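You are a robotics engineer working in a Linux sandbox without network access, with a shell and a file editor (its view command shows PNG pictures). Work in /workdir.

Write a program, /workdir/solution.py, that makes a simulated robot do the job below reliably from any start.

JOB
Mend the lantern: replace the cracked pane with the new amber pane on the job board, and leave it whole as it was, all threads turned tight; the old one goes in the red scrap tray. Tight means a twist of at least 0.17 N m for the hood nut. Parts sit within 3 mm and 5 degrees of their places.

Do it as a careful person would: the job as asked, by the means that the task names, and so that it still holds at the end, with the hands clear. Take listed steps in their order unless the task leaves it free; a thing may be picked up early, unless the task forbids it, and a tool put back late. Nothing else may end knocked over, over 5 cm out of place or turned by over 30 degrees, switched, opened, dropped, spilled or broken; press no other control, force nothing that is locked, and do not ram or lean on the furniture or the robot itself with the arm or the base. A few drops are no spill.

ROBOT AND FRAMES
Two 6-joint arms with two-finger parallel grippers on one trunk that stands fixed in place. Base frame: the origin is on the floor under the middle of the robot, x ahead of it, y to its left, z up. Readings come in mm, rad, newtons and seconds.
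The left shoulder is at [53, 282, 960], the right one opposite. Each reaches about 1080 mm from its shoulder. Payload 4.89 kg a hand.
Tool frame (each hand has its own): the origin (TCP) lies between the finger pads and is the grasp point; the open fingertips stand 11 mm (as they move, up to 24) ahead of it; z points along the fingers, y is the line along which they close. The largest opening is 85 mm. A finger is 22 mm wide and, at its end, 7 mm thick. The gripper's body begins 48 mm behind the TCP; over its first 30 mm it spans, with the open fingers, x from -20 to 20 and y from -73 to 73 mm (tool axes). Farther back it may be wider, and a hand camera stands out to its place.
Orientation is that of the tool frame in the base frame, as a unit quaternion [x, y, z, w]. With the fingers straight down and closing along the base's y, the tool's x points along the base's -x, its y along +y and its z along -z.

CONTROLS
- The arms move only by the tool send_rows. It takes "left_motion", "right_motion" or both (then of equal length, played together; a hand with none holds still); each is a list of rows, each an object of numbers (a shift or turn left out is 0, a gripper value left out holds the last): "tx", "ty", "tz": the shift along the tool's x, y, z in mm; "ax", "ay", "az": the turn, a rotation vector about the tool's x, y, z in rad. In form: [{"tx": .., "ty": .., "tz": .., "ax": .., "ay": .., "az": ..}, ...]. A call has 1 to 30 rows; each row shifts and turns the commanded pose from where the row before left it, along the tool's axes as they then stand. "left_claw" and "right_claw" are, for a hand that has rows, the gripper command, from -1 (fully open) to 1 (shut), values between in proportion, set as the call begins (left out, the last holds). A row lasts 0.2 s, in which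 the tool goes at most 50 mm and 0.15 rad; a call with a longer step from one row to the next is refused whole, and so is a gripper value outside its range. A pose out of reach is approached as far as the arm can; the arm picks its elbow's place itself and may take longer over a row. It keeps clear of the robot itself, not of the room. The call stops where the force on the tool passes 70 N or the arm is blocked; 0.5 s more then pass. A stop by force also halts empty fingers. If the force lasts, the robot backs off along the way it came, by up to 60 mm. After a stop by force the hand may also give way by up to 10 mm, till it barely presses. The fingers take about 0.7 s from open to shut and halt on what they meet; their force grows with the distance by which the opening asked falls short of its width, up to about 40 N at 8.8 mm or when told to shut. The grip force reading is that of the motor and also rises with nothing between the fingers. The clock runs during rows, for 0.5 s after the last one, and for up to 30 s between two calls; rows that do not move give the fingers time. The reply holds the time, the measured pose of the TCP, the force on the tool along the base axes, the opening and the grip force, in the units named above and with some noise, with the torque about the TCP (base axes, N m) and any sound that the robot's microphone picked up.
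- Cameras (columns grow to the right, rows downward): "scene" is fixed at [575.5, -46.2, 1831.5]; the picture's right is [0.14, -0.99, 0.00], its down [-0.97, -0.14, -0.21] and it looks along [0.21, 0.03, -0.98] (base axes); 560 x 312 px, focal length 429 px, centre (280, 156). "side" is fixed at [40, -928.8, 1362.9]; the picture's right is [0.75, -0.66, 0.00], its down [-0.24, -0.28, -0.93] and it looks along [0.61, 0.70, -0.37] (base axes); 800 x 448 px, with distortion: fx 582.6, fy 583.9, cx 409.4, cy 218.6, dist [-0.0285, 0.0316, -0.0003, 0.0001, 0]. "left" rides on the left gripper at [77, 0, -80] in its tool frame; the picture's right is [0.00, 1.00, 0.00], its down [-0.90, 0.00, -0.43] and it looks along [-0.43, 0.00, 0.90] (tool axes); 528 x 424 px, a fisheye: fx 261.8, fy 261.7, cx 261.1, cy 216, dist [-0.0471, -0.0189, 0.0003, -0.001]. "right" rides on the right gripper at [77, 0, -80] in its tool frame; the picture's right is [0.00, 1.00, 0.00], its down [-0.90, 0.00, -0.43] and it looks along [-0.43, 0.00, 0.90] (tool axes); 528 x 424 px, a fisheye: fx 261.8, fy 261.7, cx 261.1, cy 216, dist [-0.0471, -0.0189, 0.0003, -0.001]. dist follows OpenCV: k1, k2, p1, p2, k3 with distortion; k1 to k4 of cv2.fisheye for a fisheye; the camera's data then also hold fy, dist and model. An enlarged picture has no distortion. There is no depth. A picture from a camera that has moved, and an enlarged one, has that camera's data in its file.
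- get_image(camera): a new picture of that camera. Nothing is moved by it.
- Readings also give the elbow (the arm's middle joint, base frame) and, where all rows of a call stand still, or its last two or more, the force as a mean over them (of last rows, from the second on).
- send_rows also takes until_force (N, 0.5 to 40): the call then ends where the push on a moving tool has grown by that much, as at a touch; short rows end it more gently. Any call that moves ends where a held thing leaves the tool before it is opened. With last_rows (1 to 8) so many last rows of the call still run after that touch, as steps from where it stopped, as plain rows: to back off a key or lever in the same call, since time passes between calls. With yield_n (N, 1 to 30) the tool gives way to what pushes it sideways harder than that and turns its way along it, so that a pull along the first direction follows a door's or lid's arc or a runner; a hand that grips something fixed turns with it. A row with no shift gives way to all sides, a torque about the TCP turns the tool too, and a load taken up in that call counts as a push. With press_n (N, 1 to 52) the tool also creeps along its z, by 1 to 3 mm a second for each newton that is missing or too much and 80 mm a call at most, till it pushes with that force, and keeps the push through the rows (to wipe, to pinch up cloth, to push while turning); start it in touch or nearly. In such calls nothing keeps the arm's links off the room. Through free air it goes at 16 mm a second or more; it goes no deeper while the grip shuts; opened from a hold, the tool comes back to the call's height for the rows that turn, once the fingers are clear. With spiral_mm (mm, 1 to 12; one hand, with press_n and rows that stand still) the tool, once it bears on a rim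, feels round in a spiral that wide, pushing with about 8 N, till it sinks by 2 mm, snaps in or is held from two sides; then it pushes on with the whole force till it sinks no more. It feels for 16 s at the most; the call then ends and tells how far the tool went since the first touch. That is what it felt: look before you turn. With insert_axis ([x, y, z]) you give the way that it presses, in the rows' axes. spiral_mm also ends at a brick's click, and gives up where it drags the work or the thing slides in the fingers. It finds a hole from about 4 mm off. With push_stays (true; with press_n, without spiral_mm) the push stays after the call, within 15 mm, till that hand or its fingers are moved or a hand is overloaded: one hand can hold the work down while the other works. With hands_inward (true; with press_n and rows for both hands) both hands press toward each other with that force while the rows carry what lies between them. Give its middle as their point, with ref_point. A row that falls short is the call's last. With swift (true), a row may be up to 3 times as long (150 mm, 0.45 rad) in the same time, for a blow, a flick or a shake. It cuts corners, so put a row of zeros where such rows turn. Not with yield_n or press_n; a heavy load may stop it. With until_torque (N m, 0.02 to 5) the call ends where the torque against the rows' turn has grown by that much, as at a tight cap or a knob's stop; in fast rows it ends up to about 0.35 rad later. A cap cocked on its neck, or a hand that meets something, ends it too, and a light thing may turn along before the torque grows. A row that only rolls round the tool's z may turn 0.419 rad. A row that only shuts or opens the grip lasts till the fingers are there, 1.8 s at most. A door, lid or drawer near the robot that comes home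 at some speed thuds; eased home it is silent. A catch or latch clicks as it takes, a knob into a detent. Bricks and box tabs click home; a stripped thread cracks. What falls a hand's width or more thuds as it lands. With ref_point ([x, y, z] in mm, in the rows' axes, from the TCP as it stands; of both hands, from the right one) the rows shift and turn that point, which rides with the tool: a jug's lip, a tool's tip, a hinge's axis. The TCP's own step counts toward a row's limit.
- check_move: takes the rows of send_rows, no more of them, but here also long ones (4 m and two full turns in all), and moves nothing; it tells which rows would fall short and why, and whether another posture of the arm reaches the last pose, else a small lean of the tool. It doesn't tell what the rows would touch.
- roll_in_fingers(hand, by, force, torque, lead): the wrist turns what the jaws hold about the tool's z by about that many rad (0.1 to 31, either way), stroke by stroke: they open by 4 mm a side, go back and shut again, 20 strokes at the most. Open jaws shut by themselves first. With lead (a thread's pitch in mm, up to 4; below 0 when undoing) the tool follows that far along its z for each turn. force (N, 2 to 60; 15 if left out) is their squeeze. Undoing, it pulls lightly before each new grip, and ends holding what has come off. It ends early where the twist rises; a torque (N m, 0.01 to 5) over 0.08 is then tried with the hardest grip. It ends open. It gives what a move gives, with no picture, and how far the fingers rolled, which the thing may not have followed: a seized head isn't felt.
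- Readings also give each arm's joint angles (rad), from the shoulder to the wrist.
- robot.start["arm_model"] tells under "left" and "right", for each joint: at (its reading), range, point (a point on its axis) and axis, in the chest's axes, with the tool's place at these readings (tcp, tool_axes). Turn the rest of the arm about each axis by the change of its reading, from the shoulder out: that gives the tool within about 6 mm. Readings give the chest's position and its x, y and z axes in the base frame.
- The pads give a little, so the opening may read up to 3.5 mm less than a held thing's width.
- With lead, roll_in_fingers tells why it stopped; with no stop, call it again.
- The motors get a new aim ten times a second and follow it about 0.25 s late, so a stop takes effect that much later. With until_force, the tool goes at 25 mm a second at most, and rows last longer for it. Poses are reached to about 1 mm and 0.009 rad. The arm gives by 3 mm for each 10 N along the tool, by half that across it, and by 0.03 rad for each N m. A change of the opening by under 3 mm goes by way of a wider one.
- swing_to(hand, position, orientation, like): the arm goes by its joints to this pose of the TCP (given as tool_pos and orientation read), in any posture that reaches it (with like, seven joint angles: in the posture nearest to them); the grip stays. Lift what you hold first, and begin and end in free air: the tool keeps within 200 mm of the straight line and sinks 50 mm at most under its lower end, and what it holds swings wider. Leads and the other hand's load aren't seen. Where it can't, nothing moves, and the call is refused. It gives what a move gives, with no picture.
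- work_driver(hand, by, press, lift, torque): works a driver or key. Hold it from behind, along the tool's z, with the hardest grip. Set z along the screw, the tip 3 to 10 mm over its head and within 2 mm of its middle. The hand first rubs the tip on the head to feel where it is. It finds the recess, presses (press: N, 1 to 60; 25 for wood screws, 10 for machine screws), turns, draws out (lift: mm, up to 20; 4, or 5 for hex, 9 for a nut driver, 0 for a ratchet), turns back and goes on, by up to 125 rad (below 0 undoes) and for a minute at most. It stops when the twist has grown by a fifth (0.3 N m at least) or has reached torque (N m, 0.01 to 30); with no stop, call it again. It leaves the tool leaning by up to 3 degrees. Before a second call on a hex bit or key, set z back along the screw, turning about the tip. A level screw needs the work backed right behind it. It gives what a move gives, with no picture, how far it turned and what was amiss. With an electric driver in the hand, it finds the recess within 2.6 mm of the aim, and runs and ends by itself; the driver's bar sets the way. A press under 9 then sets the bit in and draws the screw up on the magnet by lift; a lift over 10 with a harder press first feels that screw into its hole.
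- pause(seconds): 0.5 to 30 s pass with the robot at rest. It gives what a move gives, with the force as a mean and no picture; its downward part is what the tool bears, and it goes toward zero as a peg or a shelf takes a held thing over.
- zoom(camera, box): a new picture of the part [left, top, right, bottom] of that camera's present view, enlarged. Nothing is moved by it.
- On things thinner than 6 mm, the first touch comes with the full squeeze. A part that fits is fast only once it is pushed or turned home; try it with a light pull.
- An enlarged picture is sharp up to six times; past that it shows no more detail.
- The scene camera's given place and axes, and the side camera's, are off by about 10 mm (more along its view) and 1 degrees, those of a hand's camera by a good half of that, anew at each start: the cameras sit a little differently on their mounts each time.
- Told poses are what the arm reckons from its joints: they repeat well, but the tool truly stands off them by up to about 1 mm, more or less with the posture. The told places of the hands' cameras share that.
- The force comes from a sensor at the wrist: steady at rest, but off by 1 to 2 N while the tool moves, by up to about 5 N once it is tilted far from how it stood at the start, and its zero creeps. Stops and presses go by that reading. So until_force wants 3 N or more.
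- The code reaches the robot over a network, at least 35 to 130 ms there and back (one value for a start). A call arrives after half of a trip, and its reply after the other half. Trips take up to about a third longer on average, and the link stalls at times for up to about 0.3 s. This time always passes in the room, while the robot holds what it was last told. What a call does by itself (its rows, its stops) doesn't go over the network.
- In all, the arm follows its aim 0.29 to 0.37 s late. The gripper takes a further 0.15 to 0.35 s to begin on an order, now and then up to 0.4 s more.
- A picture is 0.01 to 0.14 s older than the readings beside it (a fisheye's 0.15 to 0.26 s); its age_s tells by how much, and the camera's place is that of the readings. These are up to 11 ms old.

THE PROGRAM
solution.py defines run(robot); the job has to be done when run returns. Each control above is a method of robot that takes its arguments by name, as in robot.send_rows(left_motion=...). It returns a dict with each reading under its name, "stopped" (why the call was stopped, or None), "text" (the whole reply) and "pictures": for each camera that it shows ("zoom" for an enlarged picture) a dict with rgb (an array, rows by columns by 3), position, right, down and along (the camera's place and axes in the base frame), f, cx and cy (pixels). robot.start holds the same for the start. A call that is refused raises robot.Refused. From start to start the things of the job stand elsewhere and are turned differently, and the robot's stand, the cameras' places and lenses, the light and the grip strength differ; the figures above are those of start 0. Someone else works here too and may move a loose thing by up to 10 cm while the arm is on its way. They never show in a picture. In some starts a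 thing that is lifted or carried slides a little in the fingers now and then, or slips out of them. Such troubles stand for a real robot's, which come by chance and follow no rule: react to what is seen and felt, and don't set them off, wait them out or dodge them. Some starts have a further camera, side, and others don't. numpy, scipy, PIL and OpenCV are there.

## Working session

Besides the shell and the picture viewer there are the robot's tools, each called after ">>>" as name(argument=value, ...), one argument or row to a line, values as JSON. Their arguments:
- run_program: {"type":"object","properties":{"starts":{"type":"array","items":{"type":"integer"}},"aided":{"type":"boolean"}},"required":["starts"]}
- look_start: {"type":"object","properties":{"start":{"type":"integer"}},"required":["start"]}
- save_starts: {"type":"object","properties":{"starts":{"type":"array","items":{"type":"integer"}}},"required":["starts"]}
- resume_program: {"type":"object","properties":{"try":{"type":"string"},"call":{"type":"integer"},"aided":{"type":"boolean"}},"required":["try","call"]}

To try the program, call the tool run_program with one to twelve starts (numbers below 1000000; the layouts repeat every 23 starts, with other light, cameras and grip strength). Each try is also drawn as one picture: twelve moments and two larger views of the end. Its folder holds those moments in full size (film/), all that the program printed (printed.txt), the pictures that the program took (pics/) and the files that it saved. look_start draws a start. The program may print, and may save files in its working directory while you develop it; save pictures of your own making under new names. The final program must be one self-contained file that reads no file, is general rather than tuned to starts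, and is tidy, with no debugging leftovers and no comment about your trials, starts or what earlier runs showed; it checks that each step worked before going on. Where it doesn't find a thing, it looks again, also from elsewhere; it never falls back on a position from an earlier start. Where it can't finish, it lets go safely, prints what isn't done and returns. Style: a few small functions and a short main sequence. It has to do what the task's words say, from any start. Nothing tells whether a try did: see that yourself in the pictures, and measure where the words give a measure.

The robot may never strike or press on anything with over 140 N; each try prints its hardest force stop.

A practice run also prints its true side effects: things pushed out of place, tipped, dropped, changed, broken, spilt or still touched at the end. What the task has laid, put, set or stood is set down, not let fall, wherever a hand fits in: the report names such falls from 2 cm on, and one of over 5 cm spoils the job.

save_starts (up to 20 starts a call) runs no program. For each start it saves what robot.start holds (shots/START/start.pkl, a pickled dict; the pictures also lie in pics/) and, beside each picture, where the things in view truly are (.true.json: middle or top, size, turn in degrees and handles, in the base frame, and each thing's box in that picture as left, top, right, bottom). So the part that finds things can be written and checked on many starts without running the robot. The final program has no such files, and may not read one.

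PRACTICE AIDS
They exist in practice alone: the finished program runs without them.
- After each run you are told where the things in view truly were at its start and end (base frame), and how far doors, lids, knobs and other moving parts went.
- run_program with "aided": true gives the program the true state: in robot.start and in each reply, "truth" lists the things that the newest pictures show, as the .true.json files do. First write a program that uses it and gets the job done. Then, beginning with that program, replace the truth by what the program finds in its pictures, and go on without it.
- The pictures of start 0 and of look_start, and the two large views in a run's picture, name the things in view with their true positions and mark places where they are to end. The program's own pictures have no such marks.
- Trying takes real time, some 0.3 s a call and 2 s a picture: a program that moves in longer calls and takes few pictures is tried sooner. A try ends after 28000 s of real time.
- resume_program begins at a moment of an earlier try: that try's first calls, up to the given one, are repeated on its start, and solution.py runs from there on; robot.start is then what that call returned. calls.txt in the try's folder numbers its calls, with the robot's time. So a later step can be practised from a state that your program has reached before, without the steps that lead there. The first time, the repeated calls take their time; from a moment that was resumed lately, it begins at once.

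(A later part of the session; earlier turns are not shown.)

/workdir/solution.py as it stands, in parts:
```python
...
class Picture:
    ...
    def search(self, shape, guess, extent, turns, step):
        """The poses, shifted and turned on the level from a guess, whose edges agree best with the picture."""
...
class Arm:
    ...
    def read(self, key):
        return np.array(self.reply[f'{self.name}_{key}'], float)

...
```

```bash
cd /workdir && sed -n 420,800p solution.py
```

```text
            rows = [self.row_to(T) for T in poses[first:first + 30]]
            self.reply = self.robot.send_rows(**{f'{self.name}_motion': rows}, **options)
            if self.reply['stopped']:
                self.aim = self.tool
                break
        if self.part and self.read('opening') < self.part.width / 2:
            part, self.part = self.part, None
            part.fell_at = self.tool
            raise Trouble(f'the {part.name} slipped out of the fingers')
        return bool(self.reply['stopped'])

    def move(self, *corners, **options):
        step = 25 if self.part else 45
        poses = [T for a, b in zip((self.aim, *corners), corners) for T in line(a, b, step) + [b]]
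        if self.follow(poses, **options):
            raise Trouble(f'the {self.name} arm was stopped: {self.reply["stopped"]}')

    def settle(self, T, **options):
        """Goes to a pose in free air, and once more by what it missed it."""
        self.move(T, still=1, **options)
        if distance(self.tool, T) > 0.5:
            self.aim = self.tool
            self.move(T, still=1)

    def feel(self, T, force=4, step=5):
        """Goes slowly to a pose; tells whether the hand met something."""
        return self.follow(line(self.aim, T, step), until_force=force)

    def grip(self, part):
        self.follow([self.aim], opening=0)
        if abs(self.read('opening') - part.width) > 2.5:
            raise Trouble(f'the fingers missed the {part.name}')

    def release(self, opening):
        self.part = None
        self.follow([self.aim], opening, still=1)
        self.aim = self.tool


# ---------------------------------------------------------------- the things on the bench

RESTING = np.array((3, 3, 0.1, 0.001, 0.001, 0.05))
LEVEL = np.array((10, 10, 15, 0.002, 0.002, 0.1))
TUMBLED = np.array((10, 10, 15, 0.2, 0.2, 0.2))
UNCALIBRATED = np.array((10, 10, 20, 0.02, 0.02, 0.1))
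IN_HAND = np.array((1, 1, 4, 0.01, 0.01, 0.01))
BRASS, AMBER, RED = ((0.05, 0.45), (0.4, 1.3)), ((0.35, 0.5), (0.8, 2.5)), ((0.55, -0.1), (1.3, 0.35))
VIEWPOINTS = ((0, 220), (-130, 0), (0, -220), (-60, -350), (-60, 350))
NEAR_TURNS, ALL_TURNS = np.arange(-12, 13, 4) * DEG, np.arange(-90, 90, 6) * DEG

Way = namedtuple('Way', 'arm grip start goal')


@dataclass(eq=False)
class Part:
    name: str
    shape: Shape
    twins: list                 # own poses in which it looks and works the same
    enough: float               # the least score of a true fit
    tint: tuple = None          # bounds of its colour, where that tells it from the rest
    rests: tuple = (pose(),)    # the ways it can lie, the right one first
    grips: list = ()            # tool poses in its own frame
    width: float = 0            # between the fingers
    seat: np.ndarray = None     # its place in the lantern
    depth: float = 0            # how far it slides into its seat
    parking: tuple = None       # where to put it by, from the lantern, and how much room it takes
    pose: np.ndarray = None
    fell_at: np.ndarray = None


def grips(point, yaws, leans):
    return [hand_pose(point, yaw * DEG, lean * DEG) for yaw in yaws for lean in leans]


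def make_nut(name, seat, parking):
    rests = (pose(), pose((-9, 0, 12.2)) @ pitch(90 * DEG), pose((0, 0, 14)) @ pitch(180 * DEG))
    leans = (0, 15, -15, 25, -25, 30, 35, -35, 55, -55, 90, -90, 180)
    holds = grips((0, 0, 9), [0], leans) + grips((-5.5, 0, 9), [0], [-145])
    return Part(name, NUT, spins(24), 0.6, BRASS, rests, holds, 24.5, seat, 5, parking)


def make_pane(name, rest):
    holds = grips((0, 0, 90), [90], (0, 5, 10, 15, 20, 25, 30))
    return Part(name, PANE, spins(2), 0.45, AMBER, (rest,), holds, 4, SLOTS[0], 116)


def make_keeper():
    flip = pose((0, 0, 10), np.pi * np.sqrt((0.5, 0.5, 0)))
    holds = [T @ grip for T in spins(4)[:2] for grip in grips((0, 50, 7.5), (0, 180), (0, 15, -15, 30, -30))]
    return Part('keeper', KEEPER, [T @ side for T in spins(2) for side in (pose(), flip)], 0.5, BRASS, grips=holds, width=20,
                seat=pose((0, 0, 132)), depth=19, parking=(-118, 150, 68))


def make_hood():
    return Part('hood', HOOD, spins(2), 0.5, grips=grips((0, 0, 43), (0, 45, 90, 135), (10, 20, 30, -15, -30)), width=23.5,
                seat=pose((0, 0, 142)), depth=9, parking=(-118, 315, 72))


class Bench:
    """What is known of the things on the bench, and the ways to look at them and to reach them."""

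    def __init__(self, robot):
        self.arms = [Arm(robot, 'left'), Arm(robot, 'right')]
        self.arm = self.arms[1]
        self.lantern = Part('lantern', FRAME + copies(PANE, SLOTS[1:]), spins(2), 0.5)
        self.board = Part('board', BOARD, spins(2), 0.65)
        self.tray = Part('scrap tray', TRAY, spins(2), 0.45, RED)
        self.nuts = [make_nut('near nut', STUDS[0], (-140, 30, 32)), make_nut('far nut', STUDS[1], (-115, -130, 32))]
        self.hood, self.keeper = make_hood(), make_keeper()
        self.old, self.new = make_pane('cracked pane', pose((0, 0, 2)) @ pitch(90 * DEG)), make_pane('new pane', pose())
        self.mounted = [self.old, self.keeper, self.hood, *self.nuts]
        self.things = [self.board, self.lantern, self.tray, self.new, *self.mounted]
        self.level = None  # height of the board's top

    def shape_of(self, part):
        return sum((p.shape.at(p.seat) for p in self.mounted if part is self.lantern), part.shape)

    def others(self, part):
        skipped = [part, *self.mounted] if part is self.lantern else [part]
        return sum((p.shape.at(p.pose) for p in self.things if p not in skipped and p.pose is not None), Shape())

    def put(self, part, T):
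        part.pose, part.fell_at = T, None
        for inner in self.mounted if part is self.lantern else []:
            self.put(inner, T @ inner.seat)

    def ground(self, point):
        """Height of the board under a point, or of the bench beside it."""
        inside = np.array([(*point[:2], self.level - BOARD_THICKNESS / 2)])
        on_board = self.board.pose is None or BOARD.at(self.board.pose).contains(inside)
        return self.level if on_board else self.level - BOARD_THICKNESS

    # -- moving

    def over(self, T, part=None, hold=None):
        """A tool pose raised till the fingers, and a part in them, would pass over everything."""
        hand = gripper(0) if hold is None else gripper(0) + part.shape.at(hold)
        ceiling = self.others(part).points[:, 2].max(initial=0) + 15
        return lifted(T, max(0, ceiling - hand.heights(T)[0]))

    def travel(self, arm, T, opening=None):
        """Up, across and warily down to a pose; the other arm steps aside."""
        if arm is not self.arm:
            self.rest()
            self.arm = arm
        load = (arm.part, arm.hold) if arm.part else ()
        up, above, roll = self.over(arm.aim, *load), self.over(T, *load), arm.roll(T) - arm.roll(arm.aim)
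        halfway = arc(up, up[:3, 3], roll / 2)[-1:] if abs(roll) > 120 * DEG else []
        arm.move(up, *halfway, above, still=1, opening=opening)
        if distance(above, T) > 1 and arm.follow(line(above, T, 12), still=2, until_force=8):
            raise Trouble(f'the {arm.name} hand met something on its way down')

    def rest(self):
        self.travel(self.arm, hand_pose(self.arm.shoulder + (480, -80 * self.arm.side, 100), 0))

    def clears(self, part, T):
        """Whether the hand can come straight down to a pose."""
        things = self.others(part) + block(4000, 4000, 0, self.ground(T[:3, 3]) - 3)
        hands = ((gripper(part.width + 16) + WRIST).at(lifted(T, rise)) for rise in range(0, 160, 20))
        return not any(things.contains(hand.points) or hand.contains(things.points) for hand in hands)

    def easiest(self, arm, part, places, grip):
        """The least strain with which an arm holds a part at one of some places: strain, place and twin."""
        ways = [(arm.strain(T @ twin @ grip), T, twin) for T in places for twin in part.twins]
        for strain, T, twin in sorted((way for way in ways if way[0] < np.inf), key=lambda way: way[0]):
            tool = grasp(part, T @ twin, grip)
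            in_reach = arm.spare_reach(self.over(tool, part, inv(grip))) > 10
            if in_reach and distance(tool, T @ twin @ grip) < 9 and self.clears(part, tool):
                return strain, T, twin
        return np.inf, None, None

    def plan(self, part, start, goals):
        """The easiest way to carry a part from a pose to one of some goals, or None."""
        least, way = np.inf, None
        for arm in self.arms:
            for grip in part.grips:
                first, _, before = self.easiest(arm, part, [start], grip)
                second, goal, after = self.easiest(arm, part, goals if first < least else [], grip)
                if first + second < least:
                    least, way = first + second, Way(arm, after @ grip, start @ before @ inv(after), goal)
        return way

    # -- looking

    def view(self, point, arm=None):
        """Takes a camera over a point, or as near to that as an arm reaches."""
        arms = [arm] if arm else sorted(self.arms, key=lambda a: a is not self.arm)
        for back in range(30, 600, 40):
            for arm in arms:
                for lean in np.arange(0, 21, 5) * DEG:
                    T = self.over(hand_pose((point[0] - back, point[1], self.level + 230), 0, lean))
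                    if arm.spare_reach(T) > 15:
                        return self.travel(arm, T, 85)
        raise Trouble('no arm reaches a place to look from')

    def viewpoints(self):
        return [self.lantern.pose[:3, 3] + (x, y * self.arm.side, 0) for x, y in VIEWPOINTS]

    def look(self, part, points=None, margin=0):
        arm = self.arm
        hand = gripper(round(float(arm.read('opening')))).at(arm.tool)
        return Picture(arm.picture(points, margin), arm.tool @ arm.camera, hand + self.others(part))

    def sight(self, part, slack=0):
        """Fits a resting part where it is thought to be; tells whether it is there."""
        T, score = self.look(part, apply(part.pose, part.shape.points), 8).fit(part.shape, part.pose, RESTING)
        if score < part.enough - slack:
            return False
        self.put(part, T)
        return True

    def sight_held(self):
        """Measures how the held part sits in the fingers."""
        arm, part = self.arm, self.arm.part
        picture = self.look(part, apply(arm.tool @ arm.hold, part.shape.points), 8)
        guesses = [arm.tool @ pose((0, 0, slide)) @ arm.hold for slide in (0, 4, 8)]
        fits = (picture.fit(part.shape, T, IN_HAND, axes=arm.tool @ pose((0, 0, GRIP_AHEAD))) for T in guesses)
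        T, score = best(fits, guesses[0], 0.005)
        if score > part.enough:
            arm.hold = inv(arm.tool) @ T

    def sight_stud(self, seat):
        """Where the nut of a stud is to sit."""
        guess = self.lantern.pose @ seat
        picture = self.look(self.arm.part, guess[None, :3, 3], 16)
        fits = (picture.fit(STUD, T, RESTING, FINE) for T in [guess, *picture.search(STUD, guess, (6, 6), [0], 1)[:2]])
        T, score = best(fits, guess, 0.03)
        return (T if score > 0.5 else guess)[:3, 3]

    def sight_studs(self):
        """Sharpens the lantern's pose by its two studs."""
        a, b = (self.sight_stud(seat) for seat in STUDS)
        self.put(self.lantern, pose((*(a + b)[:2] / 2, self.level), (0, 0, np.arctan2(*(b - a)[1::-1]) + 45 * DEG)))

    def grounded(self, picture, part, T, score):
        """Slides a fit along the line of sight onto the ground, unless it may lie on something else."""
        if self.level is None:
            return T, score
        shape = self.shape_of(part)
        middle = apply(T, shape.points).mean(0)
        afloat, ray = min(T[2, 3], shape.heights(T)[0]) - self.ground(middle), middle - picture.eye
        if afloat < 7 or part.seat is None or self.ground(middle) < self.level:
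            T, resting = picture.fit(shape, pose(-afloat * ray / ray[2]) @ T, RESTING, FINE)
            return T, max(resting, score - 0.03 * abs(afloat))
        return T, score if afloat < 35 or distance(T, self.lantern.pose, 2) < 110 else 0

    def identify(self, part, guess):
        """Fits a part near a guess, in any of the ways it may lie; tells whether it is there."""
        shape = self.shape_of(part)
        picture = self.look(part, apply(guess, shape.points), 20)
        picture.blot_out_cover()
        guesses = [guess, *picture.search(shape, guess, (15, 15), NEAR_TURNS, 3)]
        if part in (self.hood, self.keeper):
            guesses += [T @ spin(90 * DEG) for T in guesses]
        if part in self.nuts:
            ground = pose((*apply(guess, (0, 0, 9))[:2], shape.heights(guess)[0]))
            upright, on_rim, upturned = part.rests
            for rest in upright, upturned, *(T @ on_rim for T in spins(18)):
                guesses += picture.search(shape, ground @ rest, (18, 18), [0], 2)[:2]

        ways = [(LEVEL, FINE, 0), (LEVEL, ROUGH + FINE[-2:], 0)] + [(TUMBLED, ROUGH + FINE[-2:], 0.1)] * bool(part.parking)
        fits = []
        for (doubt, reaches, penalty), T in product(ways, guesses):
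            T, score = self.grounded(picture, part, *picture.fit(shape, T, doubt, reaches))
            fits.append((T, score - penalty))
        T, score = max(fits, key=lambda fit: (fit[1] - 0.4) * len(shape.at(fit[0]).seen_from(picture.eye)))
        if score < part.enough or part.tint and picture.share_of_tint(apply(T, shape.points), part.tint) < 0.15:
            return False
        self.put(part, T)
        return True

    def hunt(self, part, levels):
        """Searches the camera's whole view for a part that stands at one of some heights, or has fallen on the lantern."""
        shape, picture = self.shape_of(part), self.look(part)
        picture.blot_out_cover()
        if part.tint:
            picture.keep_tint(part.tint)
        areas = [(pose((*picture.eye[:2] + (100, 0), z)), (220, 300), LEVEL) for z in levels]
        if part.parking:
            areas.append((lifted(self.lantern.pose, 144), (75, 75), TUMBLED))
        turns = [0] if part in self.nuts else ALL_TURNS
        fits = [(T, picture.fit(shape, T, doubt, ROUGH)[1]) for middle, extent, doubt in areas
                for T in picture.search(shape, middle @ part.rests[0], extent, turns, 5)]
        return any(self.identify(part, T) for T, score in sorted(fits, key=lambda fit: -fit[1])[:4] if score > 0.2)

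    def search_round(self, part):
        """Hunts for a part from one viewpoint after another."""
        first = [] if part.fell_at is None else [part.fell_at[:3, 3]]
        for point in first + self.viewpoints():
            self.view(point)
            if self.hunt(part, [self.level]):
                return
        raise Trouble(f'cannot find the {part.name}')

    def locate(self, part, arm=None):
        """Looks for a part where it is thought to be, and if it is not there, all round."""
        if part in self.mounted:
            self.locate(self.lantern)
            if self.sight(part) and distance(part.pose, self.lantern.pose @ part.seat) < 3:
                return
            self.mounted.remove(part)
        if part.pose is not None:
            self.view(part.pose[:3, 3], arm)
            if self.identify(part, part.pose):
                return
        self.search_round(part)

    def free_spots(self, part):
        """Places on the bare board with room for a part, the nearest to its parking place first."""
        x, y, room = part.parking
        wish = self.lantern.pose[:3, 3] + (x, y, 0)
        grid = wish + np.stack(np.meshgrid(*[np.arange(-600, 601, 4)] * 2, 0), -1)[:, :, 0]
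        by_lantern = np.linalg.norm(grid - self.lantern.pose[:3, 3], axis=2) < 180
        for point in wish + (60, 0, 0), *self.viewpoints():
            self.view(point)
            patches = self.look(part).patches(grid.reshape(-1, 3)).reshape(by_lantern.shape)
            bare = patches == 1 + np.bincount(patches[by_lantern], minlength=2)[1:].argmax()
            roomy, spots = binary_erosion(bare, np.ones((3, 3)), room // 4), []
            for spot in sorted(grid[roomy], key=lambda p: np.linalg.norm(p - wish)):
                if len(spots) < 6 and all(np.linalg.norm(spot - other) > 25 for other in spots):
                    spots.append(spot)
            if spots:
                return [pose(spot) for spot in spots]
        raise Trouble(f'no room for the {part.name} on the board')


def grasp(part, T, grip):
    """The tool pose of a grip, raised so that the fingertips clear what the part stands on."""
    return lifted(T @ grip, max(0, part.shape.heights(T)[0] + 1.5 - gripper(0).heights(T @ grip)[0]))


# ---------------------------------------------------------------- getting to know the bench

def find_lantern(bench):
    """Finds the closed lantern roughly, on a bench of unknown height."""
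    arm, closed = bench.arms[0], Part('lantern', CLOSED, spins(2), 0.45)
    for part in bench.things:
        part.pose = None
    for x, y in ((720, 60), (650, 300), (600, -100)):
        bench.travel(arm, hand_pose((x, y, 1090), 0), 85)
        if bench.hunt(closed, range(680, 860, 30)):
            return bench.put(bench.lantern, closed.pose)
    raise Trouble('cannot find the lantern')


def calibrate(bench, arm):
    """Finds how the camera truly sits on a hand, from views of the lantern with the hand turned three ways."""
    corners = np.array([(x, y, 146) for x in (-60, 60) for y in (-60, 60)])
    rough, views = bench.lantern.pose, []

    def solved(x):
        return arm.told_camera @ pose(x[:3], x[3:6] / 100), rough @ pose((*x[6:8], 0), (0, 0, x[8] / 100))

    def errors(x):
        camera, lantern = solved(x)
        misses = [apply(tool @ camera, seen) - apply(lantern, corners) for tool, seen in views]
        return np.r_[np.ravel(misses), x[:3] / 50, x[3:6] / 5]

    for x, y, z, yaw in ((-105, 60, 335, 0), (-85, 30, 250, 0), (-85, 30, 250, 80), (-85, 30, 250, -80)):
        bench.travel(arm, hand_pose(rough[:3, 3] + (x, y * arm.side, z), yaw * DEG), 85)
        picture = bench.look(bench.lantern, apply(bench.lantern.pose, CLOSED.points), 35)
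        guesses = [picture.search(CLOSED, lifted(bench.lantern.pose, z), (30, 30), NEAR_TURNS, 3)[0] for z in (-12, 0, 12)]
        T, score = best(picture.fit(CLOSED, T, UNCALIBRATED, ROUGH, pose(apply(T, (0, 0, 146)))) for T in guesses)
        views.append((arm.tool, apply(inv(picture.camera) @ T, corners)))
        solution = least_squares(errors, np.zeros(9))
        if score < 0.5 or abs(solution.fun).max() > 4:
            raise Trouble(f'the {arm.name} camera does not make out the lantern')
        arm.camera, lantern = solved(solution.x)
        bench.put(bench.lantern, lantern)


def touch_height(bench, arm):
    """Settles the lantern's height, and with it the camera's, by a light touch on a nut."""
    top = max((apply(nut.pose, (0, 0, 14)) for nut in bench.nuts), key=lambda p: arm.spare_reach(hand_pose(p, 0)))
    bench.travel(arm, hand_pose(top + (0, 0, 50), 0), 0)
    if not arm.feel(hand_pose(top - (0, 0, 35), 0), 3, 2):
        raise Trouble('the nut is not where it was seen')
    error = apply(arm.tool, (0, 0, 23.5))[2] - top[2]
    arm.settle(lifted(arm.aim, 40))
    arm.camera = pose((0, 0, -error)) @ arm.camera
    bench.put(bench.lantern, lifted(bench.lantern.pose, error))
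```

```bash
cd /workdir && sed -n 800,1160p solution.py
```

```text
    bench.put(bench.lantern, lifted(bench.lantern.pose, error))
    bench.level = bench.lantern.pose[2, 3]


def find_board(bench):
    """Finds the board's edges, if they show."""
    bench.view(bench.lantern.pose[:3, 3] - (130, 0, 0))
    picture = bench.look(bench.board)
    guesses = picture.search(BOARD, bench.lantern.pose, (120, 200), NEAR_TURNS, 5)
    T, score = best(picture.fit(BOARD, T, RESTING, ROUGH) for T in guesses)
    bench.put(bench.board, T if score > bench.board.enough else None)


def shows_crack(bench, slot):
    """Whether a pane has thin pale lines on it."""
    T = bench.lantern.pose @ slot
    view = hand_pose(apply(T, (-65, 0, 175)), np.clip(yaw_of(T), -70 * DEG, 70 * DEG), 28 * DEG)
    bench.travel(min(bench.arms, key=lambda arm: arm.strain(view)), view, 85)
    picture = bench.look(bench.lantern)
    face = np.stack(np.meshgrid(0, np.arange(-34, 34, 0.5), np.arange(12, 100, 0.5)), -1)[:, 0]
    blue = sample(picture.colours, picture.project(apply(T, face)))[..., 2]
    return np.percentile(cv2.morphologyEx(blue, cv2.MORPH_TOPHAT, np.ones((9, 9))), 97) > 0.25


def survey(bench):
    find_lantern(bench)
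    calibrate(bench, bench.arms[0])
    touch_height(bench, bench.arms[0])
    find_board(bench)
    bench.locate(bench.new)
    calibrate(bench, bench.arms[1])
    *near, rear = sorted(SLOTS, key=lambda slot: (bench.lantern.pose @ slot)[0, 3])
    bench.old.seat = bench.new.seat = next((slot for slot in near if shows_crack(bench, slot)), rear)
    bench.lantern.shape = FRAME + copies(PANE, [slot for slot in SLOTS if slot is not bench.old.seat])
    bench.put(bench.lantern, bench.lantern.pose)
    bench.locate(bench.tray)
    return True


# ---------------------------------------------------------------- taking and placing

OFFSETS = [pose((x, y, 0)) for x, y in ((0, 0), (0, 0), (1, 0), (-1, 0), (0, 1), (0, -1), (1, 1), (-1, -1), (1, -1), (-1, 1))]


def reach_round(bench, arm, part, grip):
    """Takes a close look at a part and brings the open fingers round it."""
    def above(clearance):
        T = grasp(part, part.pose, grip)
        return lifted(T, part.shape.heights(part.pose)[1] + clearance - gripper(0).heights(T)[0])

    bench.travel(arm, above(40), part.width + 16)
    if not bench.sight(part, 0.2):
        raise Trouble(f'the {part.name} is no longer where it was')
    arm.settle(above(8), until_force=8)
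    T = grasp(part, part.pose, grip)
    if arm.feel(T):
        if distance(arm.tool, T) > 5:
            raise Trouble(f'the fingers bumped into something at the {part.name}')
        arm.move(lifted(arm.aim, 2))


def lift_out(bench, arm, part, height, force, step):
    """Lifts a gripped part, unless it is stuck."""
    low, arm.part = arm.aim, part
    if part in bench.mounted:
        bench.mounted.remove(part)
    if arm.feel(lifted(low, height), force, step):
        arm.move(low)
        arm.release(part.width + 16)
        raise Trouble(f'the {part.name} is stuck')


def take(bench, part, way):
    """Picks a part up as planned."""
    if way is None:
        raise Trouble(f'no hand can get at the {part.name}')
    arm, part.pose = way.arm, way.start
    arm.failed.append(way.start @ way.grip)
    reach_round(bench, arm, part, way.grip)
    arm.hold = inv(arm.tool) @ part.pose
    arm.grip(part)
    arm.failed.pop()
    lift_out(bench, arm, part, 25, 8, 5)


def lower(bench, goal, approach=(0, 0, 16)):
    """Carries the held part near a goal and lowers it till it bears."""
    arm, shift = bench.arm, pose(approach)
    bench.travel(arm, shift @ goal @ inv(arm.hold))
    if not arm.feel(inv(shift) @ goal @ inv(arm.hold), 3, 2.5):
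        raise Trouble(f'nothing bears the {arm.part.name}')


def set_down(bench, goal):
    part = bench.arm.part
    lower(bench, goal)
    bench.arm.release(part.width + 16)
    bench.put(part, goal)


def insert(bench, seat):
    """Lets the held part down into a close fit, feeling round a little where it catches."""
    arm, part = bench.arm, bench.arm.part
    bench.travel(arm, lifted(seat, part.depth + 14) @ inv(arm.hold))
    for offset in OFFSETS:
        bench.sight_held()
        T = offset @ seat @ inv(arm.hold)
        arm.settle(lifted(T, part.depth + 5))
        touched = arm.feel(lifted(T, part.depth - 8), 4, 2) or arm.feel(lifted(T, -14), 5)
        if touched and distance(arm.tool, T) < min(part.depth / 2, 12):
            arm.release(part.width + 20)
            return bench.put(part, seat)
        arm.move(lifted(T, part.depth + 12), still=1)
    raise Trouble(f'the {part.name} does not go into its seat')


def way_to_park(bench, part, spots):
    """The plan to set a part down right way up, or else in a way from which it can be righted."""
    goals = None
    for rest in part.rests:
        places = [spot @ T @ rest for spot in spots for T in spins(4)]
        goals = places if goals is None else [T for T in places if bench.plan(part, T, goals)]
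        if way := bench.plan(part, part.pose, goals[:4]) or bench.plan(part, part.pose, goals[4:]):
            return way


def park(bench, part):
    """Puts a part by on the board."""
    spots = bench.free_spots(part)
    if on_stud(bench, part):
        arm = unscrew(bench, part)
        set_down(bench, spots[0] @ spin(arm.heading(spots[0][:3, 3])))
    else:
        way = way_to_park(bench, part, spots)
        take(bench, part, way)
        set_down(bench, way.goal)


def scrap(bench, pane):
    """Stands a pane aslant at one end of the tray and lets its top edge down on a finger."""
    slant = 30 * DEG
    bench.locate(bench.tray)
    feet = [bench.tray.pose @ T @ pose((-72, 0, 5)) for T in spins(4)[1::2]]
    way = bench.plan(pane, pane.pose, [foot @ pitch(slant) for foot in feet])
    take(bench, pane, way)
    lower(bench, way.goal, 40 * way.goal[:3, 2])
    arm, foot, path = way.arm, way.goal @ pitch(-slant), []
    arm.release(40)
    bench.put(pane, foot @ pose((0, 0, 1)) @ pitch(90 * DEG))
    for angle in np.linspace(slant + 9 * DEG, 86 * DEG, 20):
        edge = apply(pitch(angle), (0, 0, 115))
        point = edge + apply(pitch(slant), (-21, 0, 21.5 - min(28, (edge[2] - 8) / np.cos(slant))))
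        path.append(pose(apply(foot, point), rotvec(arm.aim)))
    arm.follow(path, until_force=5)
    arm.feel(arm.aim @ pose((0, 0, -12)), 4, 3)


def fit_in(bench, part):
    """Sets a part into its seat in the lantern, or first puts it where that can be done from."""
    way = bench.plan(part, part.pose, [bench.lantern.pose @ part.seat])
    if way is None and part.parking:
        return park(bench, part)
    bench.locate(bench.lantern, way and way.arm)
    bench.sight_studs()
    take(bench, part, way)
    insert(bench, bench.lantern.pose @ part.seat)
    bench.mounted.append(part)


# ---------------------------------------------------------------- the nuts

PITCH = 1.0
Stroke = namedtuple('Stroke', 'arm grip yaw half step')


def on_stud(bench, part):
    return part in bench.nuts and min(distance(part.pose, bench.lantern.pose @ seat) for seat in STUDS) < 9


def stroke_at(bench, foot):
    """How to turn a nut there: the arm, its grip, its yaw at mid stroke, half the stroke and a row's share of it."""
    arm = max(bench.arms, key=lambda a: a.spare_reach(hand_pose(foot, 0)) - 5 * a.side)
    for lean, half in np.array([(0, 150), (12, 65), (16, 60), (22, 50), (28, 40)]) * DEG:
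        grip = hand_pose((0, 0, 7.8 + 11 * np.sin(lean)), 0, lean)
        yaw = arm.heading(foot) - (0.15 * arm.side if lean else 0)
        poses = [pose(foot + (0, 0, z), (0, 0, yaw + turn)) @ grip for z, turn in ((14, -half), (14, half), (62, 0))]
        if min(map(arm.spare_reach, poses)) > 10:
            return Stroke(arm, grip, yaw, half, 0.28 if lean else 0.41)
    raise Trouble('a nut is out of reach')


def turn(stroke, axis, to, rise=0, opening=None, **options):
    """Swings the hand about a thread's axis, to an angle from mid stroke; a rise of None follows the thread."""
    arm = stroke.arm
    angle = to - yaw_of(spin(-stroke.yaw) @ arm.aim)
    rise = PITCH * angle / (2 * np.pi) if rise is None else rise
    step = 0.28 if 'until_torque' in options else stroke.step
    return arm.follow([arm.aim] + arc(arm.aim, axis, angle, rise, step), opening, swift=True, **options)


def follows_pull(arm):
    """Pulls lightly at the gripped nut; if the thread holds it, goes back."""
    low, height = arm.aim, arm.tool[2, 3]
    arm.move(lifted(low, 3), still=1)
    if arm.tool[2, 3] - height > 1.4:
        return True
    arm.follow([low])
    return False


def unscrew(bench, nut):
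    """Turns a nut off its stud; gives the arm that then holds it."""
    stroke = stroke_at(bench, nut.pose[:3, 3])
    arm = stroke.arm
    nut.pose = pose(nut.pose[:3, 3], (0, 0, stroke.yaw))
    reach_round(bench, arm, nut, stroke.grip)
    axis = nut.pose[:3, 3]
    for _ in range(int(8 * np.pi / stroke.half)):
        turn(stroke, axis, -stroke.half, opening=34)
        turn(stroke, axis, stroke.half, None, opening=0, still=1)
        if follows_pull(arm):
            arm.hold = inv(stroke.grip)
            lift_out(bench, arm, nut, 10, 4, 2)
            turn(stroke, axis, 0, 10)
            return arm
    raise Trouble(f'the {nut.name} does not come off')


def start_thread(bench, stroke, nut):
    """Sets the held nut on its stud and turns it till the thread holds; gives the thread's axis."""
    arm = stroke.arm

    def hand(foot, height, angle):
        return pose(foot + (0, 0, height), (0, 0, stroke.yaw + angle)) @ inv(arm.hold)

    foot = (bench.lantern.pose @ nut.seat)[:3, 3]
    bench.travel(arm, hand(foot, 45, 0))
    turn(stroke, foot, stroke.half, -15, still=2)
    for offset in OFFSETS:
        bench.sight_held()
        foot = apply(offset, bench.sight_stud(nut.seat))
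        arm.settle(hand(foot, 10, stroke.half))
        arm.feel(hand(foot, -2, stroke.half), 3, 1.5)
        arm.move(lifted(arm.aim, -1))
        turn(stroke, foot, -stroke.half, None, still=2)
        if not follows_pull(arm):
            arm.part = None
            return foot
        lift_out(bench, arm, nut, 10, 4, 2)
        turn(stroke, foot, stroke.half, 15, still=2)
    raise Trouble(f'the thread of the {nut.name} does not catch')


def tighten(stroke, axis, nut):
    """Turns a seated nut on in small steps; gives the twist that the last steps took."""
    arm = stroke.arm

    def twist():
        return arm.read('ft_torque')[2] + np.cross(arm.tool[:3, 3] - axis, arm.read('wrist_force'))[2] / 1000

    arm.release(34)
    turn(stroke, axis, 0.3)
    arm.settle(pose(axis, (0, 0, stroke.yaw + 0.3)) @ stroke.grip)
    zero, twists = twist(), [0, 0]
    arm.grip(nut)
    while len(twists) < 18 and np.mean(twists[-3:]) < 0.25:
        arm.follow(arc(arm.aim, axis, -0.04))
        twists.append(twist() - zero)
    arm.release(34)
    return np.mean(twists[-3:])


def screw_on(bench, nut):
    bench.locate(bench.lantern)
    stroke = stroke_at(bench, (bench.lantern.pose @ nut.seat)[:3, 3])
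    _, _, twin = bench.easiest(stroke.arm, nut, [nut.pose], stroke.grip)
    if twin is None or on_stud(bench, nut):
        return park(bench, nut)
    take(bench, nut, Way(stroke.arm, stroke.grip, nut.pose @ twin, None))
    axis = start_thread(bench, stroke, nut)
    bench.put(nut, pose(axis))
    for _ in range(int(8 * np.pi / stroke.half)):
        turn(stroke, axis, stroke.half, opening=34)
        seated = turn(stroke, axis, -stroke.half, None, opening=0, until_torque=0.12)
        if seated and (twist := tighten(stroke, axis, nut)) > 0.22:
            print(f'The {nut.name} is tight at {twist:.2f} N m.')
            return bench.mounted.append(nut)
    raise Trouble(f'the {nut.name} does not get tight')


# ---------------------------------------------------------------- the job

def is_off(bench, part):
    low, high = part.shape.heights(pose())
    return part.shape.heights(part.pose)[1] < bench.level + high - low + 16


def is_scrapped(bench, pane):
    return bool((abs(apply(inv(bench.tray.pose) @ pane.pose, PANE.points) - (0, 0, 15)) < (76, 86, 17)).all())


def is_on(bench, part):
    return part in bench.mounted


def let_go(bench):
    """Puts a held part back where it came from, or else lowers it onto what is below; lifts the open hand clear."""
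    arm = bench.arm
    try:
        if arm.part:
            (set_down if arm.part.parking else insert)(bench, arm.part.pose)
    except Trouble as trouble:
        print(trouble)
        if arm.part:
            arm.part = None
            arm.feel(lifted(arm.aim, bench.level + 25 - arm.aim[2, 3]))
    arm.release(min(85, arm.read('opening') + 12))
    arm.follow(line(arm.aim, bench.over(arm.aim), 12), until_force=15)


def work_on(bench, part, work, done):
    """Looks afresh at a part; tells whether it is done, and if not, has a go at it."""
    bench.locate(part)
    if done(bench, part):
        return True
    work(bench, part)


def persist(bench, step, *details):
    """Repeats a step till it tells of success."""
    for _ in range(14):
        try:
            if step(bench, *details):
                return
        except Trouble as trouble:
            print(trouble)
            let_go(bench)
    raise Trouble('giving up')


def run(robot):
    bench = Bench(robot)
    near, far = bench.nuts
    steps = ([(part, park, is_off) for part in (far, near, bench.hood, bench.keeper)] + [(bench.old, scrap, is_scrapped)]
             + [(part, fit_in, is_on) for part in (bench.new, bench.keeper, bench.hood)]
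             + [(nut, screw_on, is_on) for nut in (near, far)])
    try:
        persist(bench, survey)
        while steps:
            persist(bench, work_on, *steps[0])
            steps.pop(0)
        bench.rest()
        print('The lantern is mended.')
    except (Trouble, robot.Refused) as trouble:
        let_go(bench)
        print(f'{trouble}; not done:', ', '.join(f'{work.__name__} {part.name}' for part, work, _ in steps))
```

```bash
cd /workdir && kill 9030; cp solution.py /workdir/final_candidate.py; python3 - <<'E'
import ast,re
src=open('solution.py').read()
t=ast.parse(src)
names=[n.name for n in ast.walk(t) if isinstance(n,(ast.FunctionDef,ast.ClassDef))]
for n in t.body:
    if isinstance(n,ast.Assign):
        for x in ast.walk(n.targets[0]):
            if isinstance(x,ast.Name): names.append(x.id)
print([n for n in set(names) if len(re.findall(r'\b'+n+r'\b',src))<2])
print([l for l in src.splitlines() if re.search(r'open\(|pickle|truth|imwrite',l)])
E
```

```text
['__add__']
[]
```

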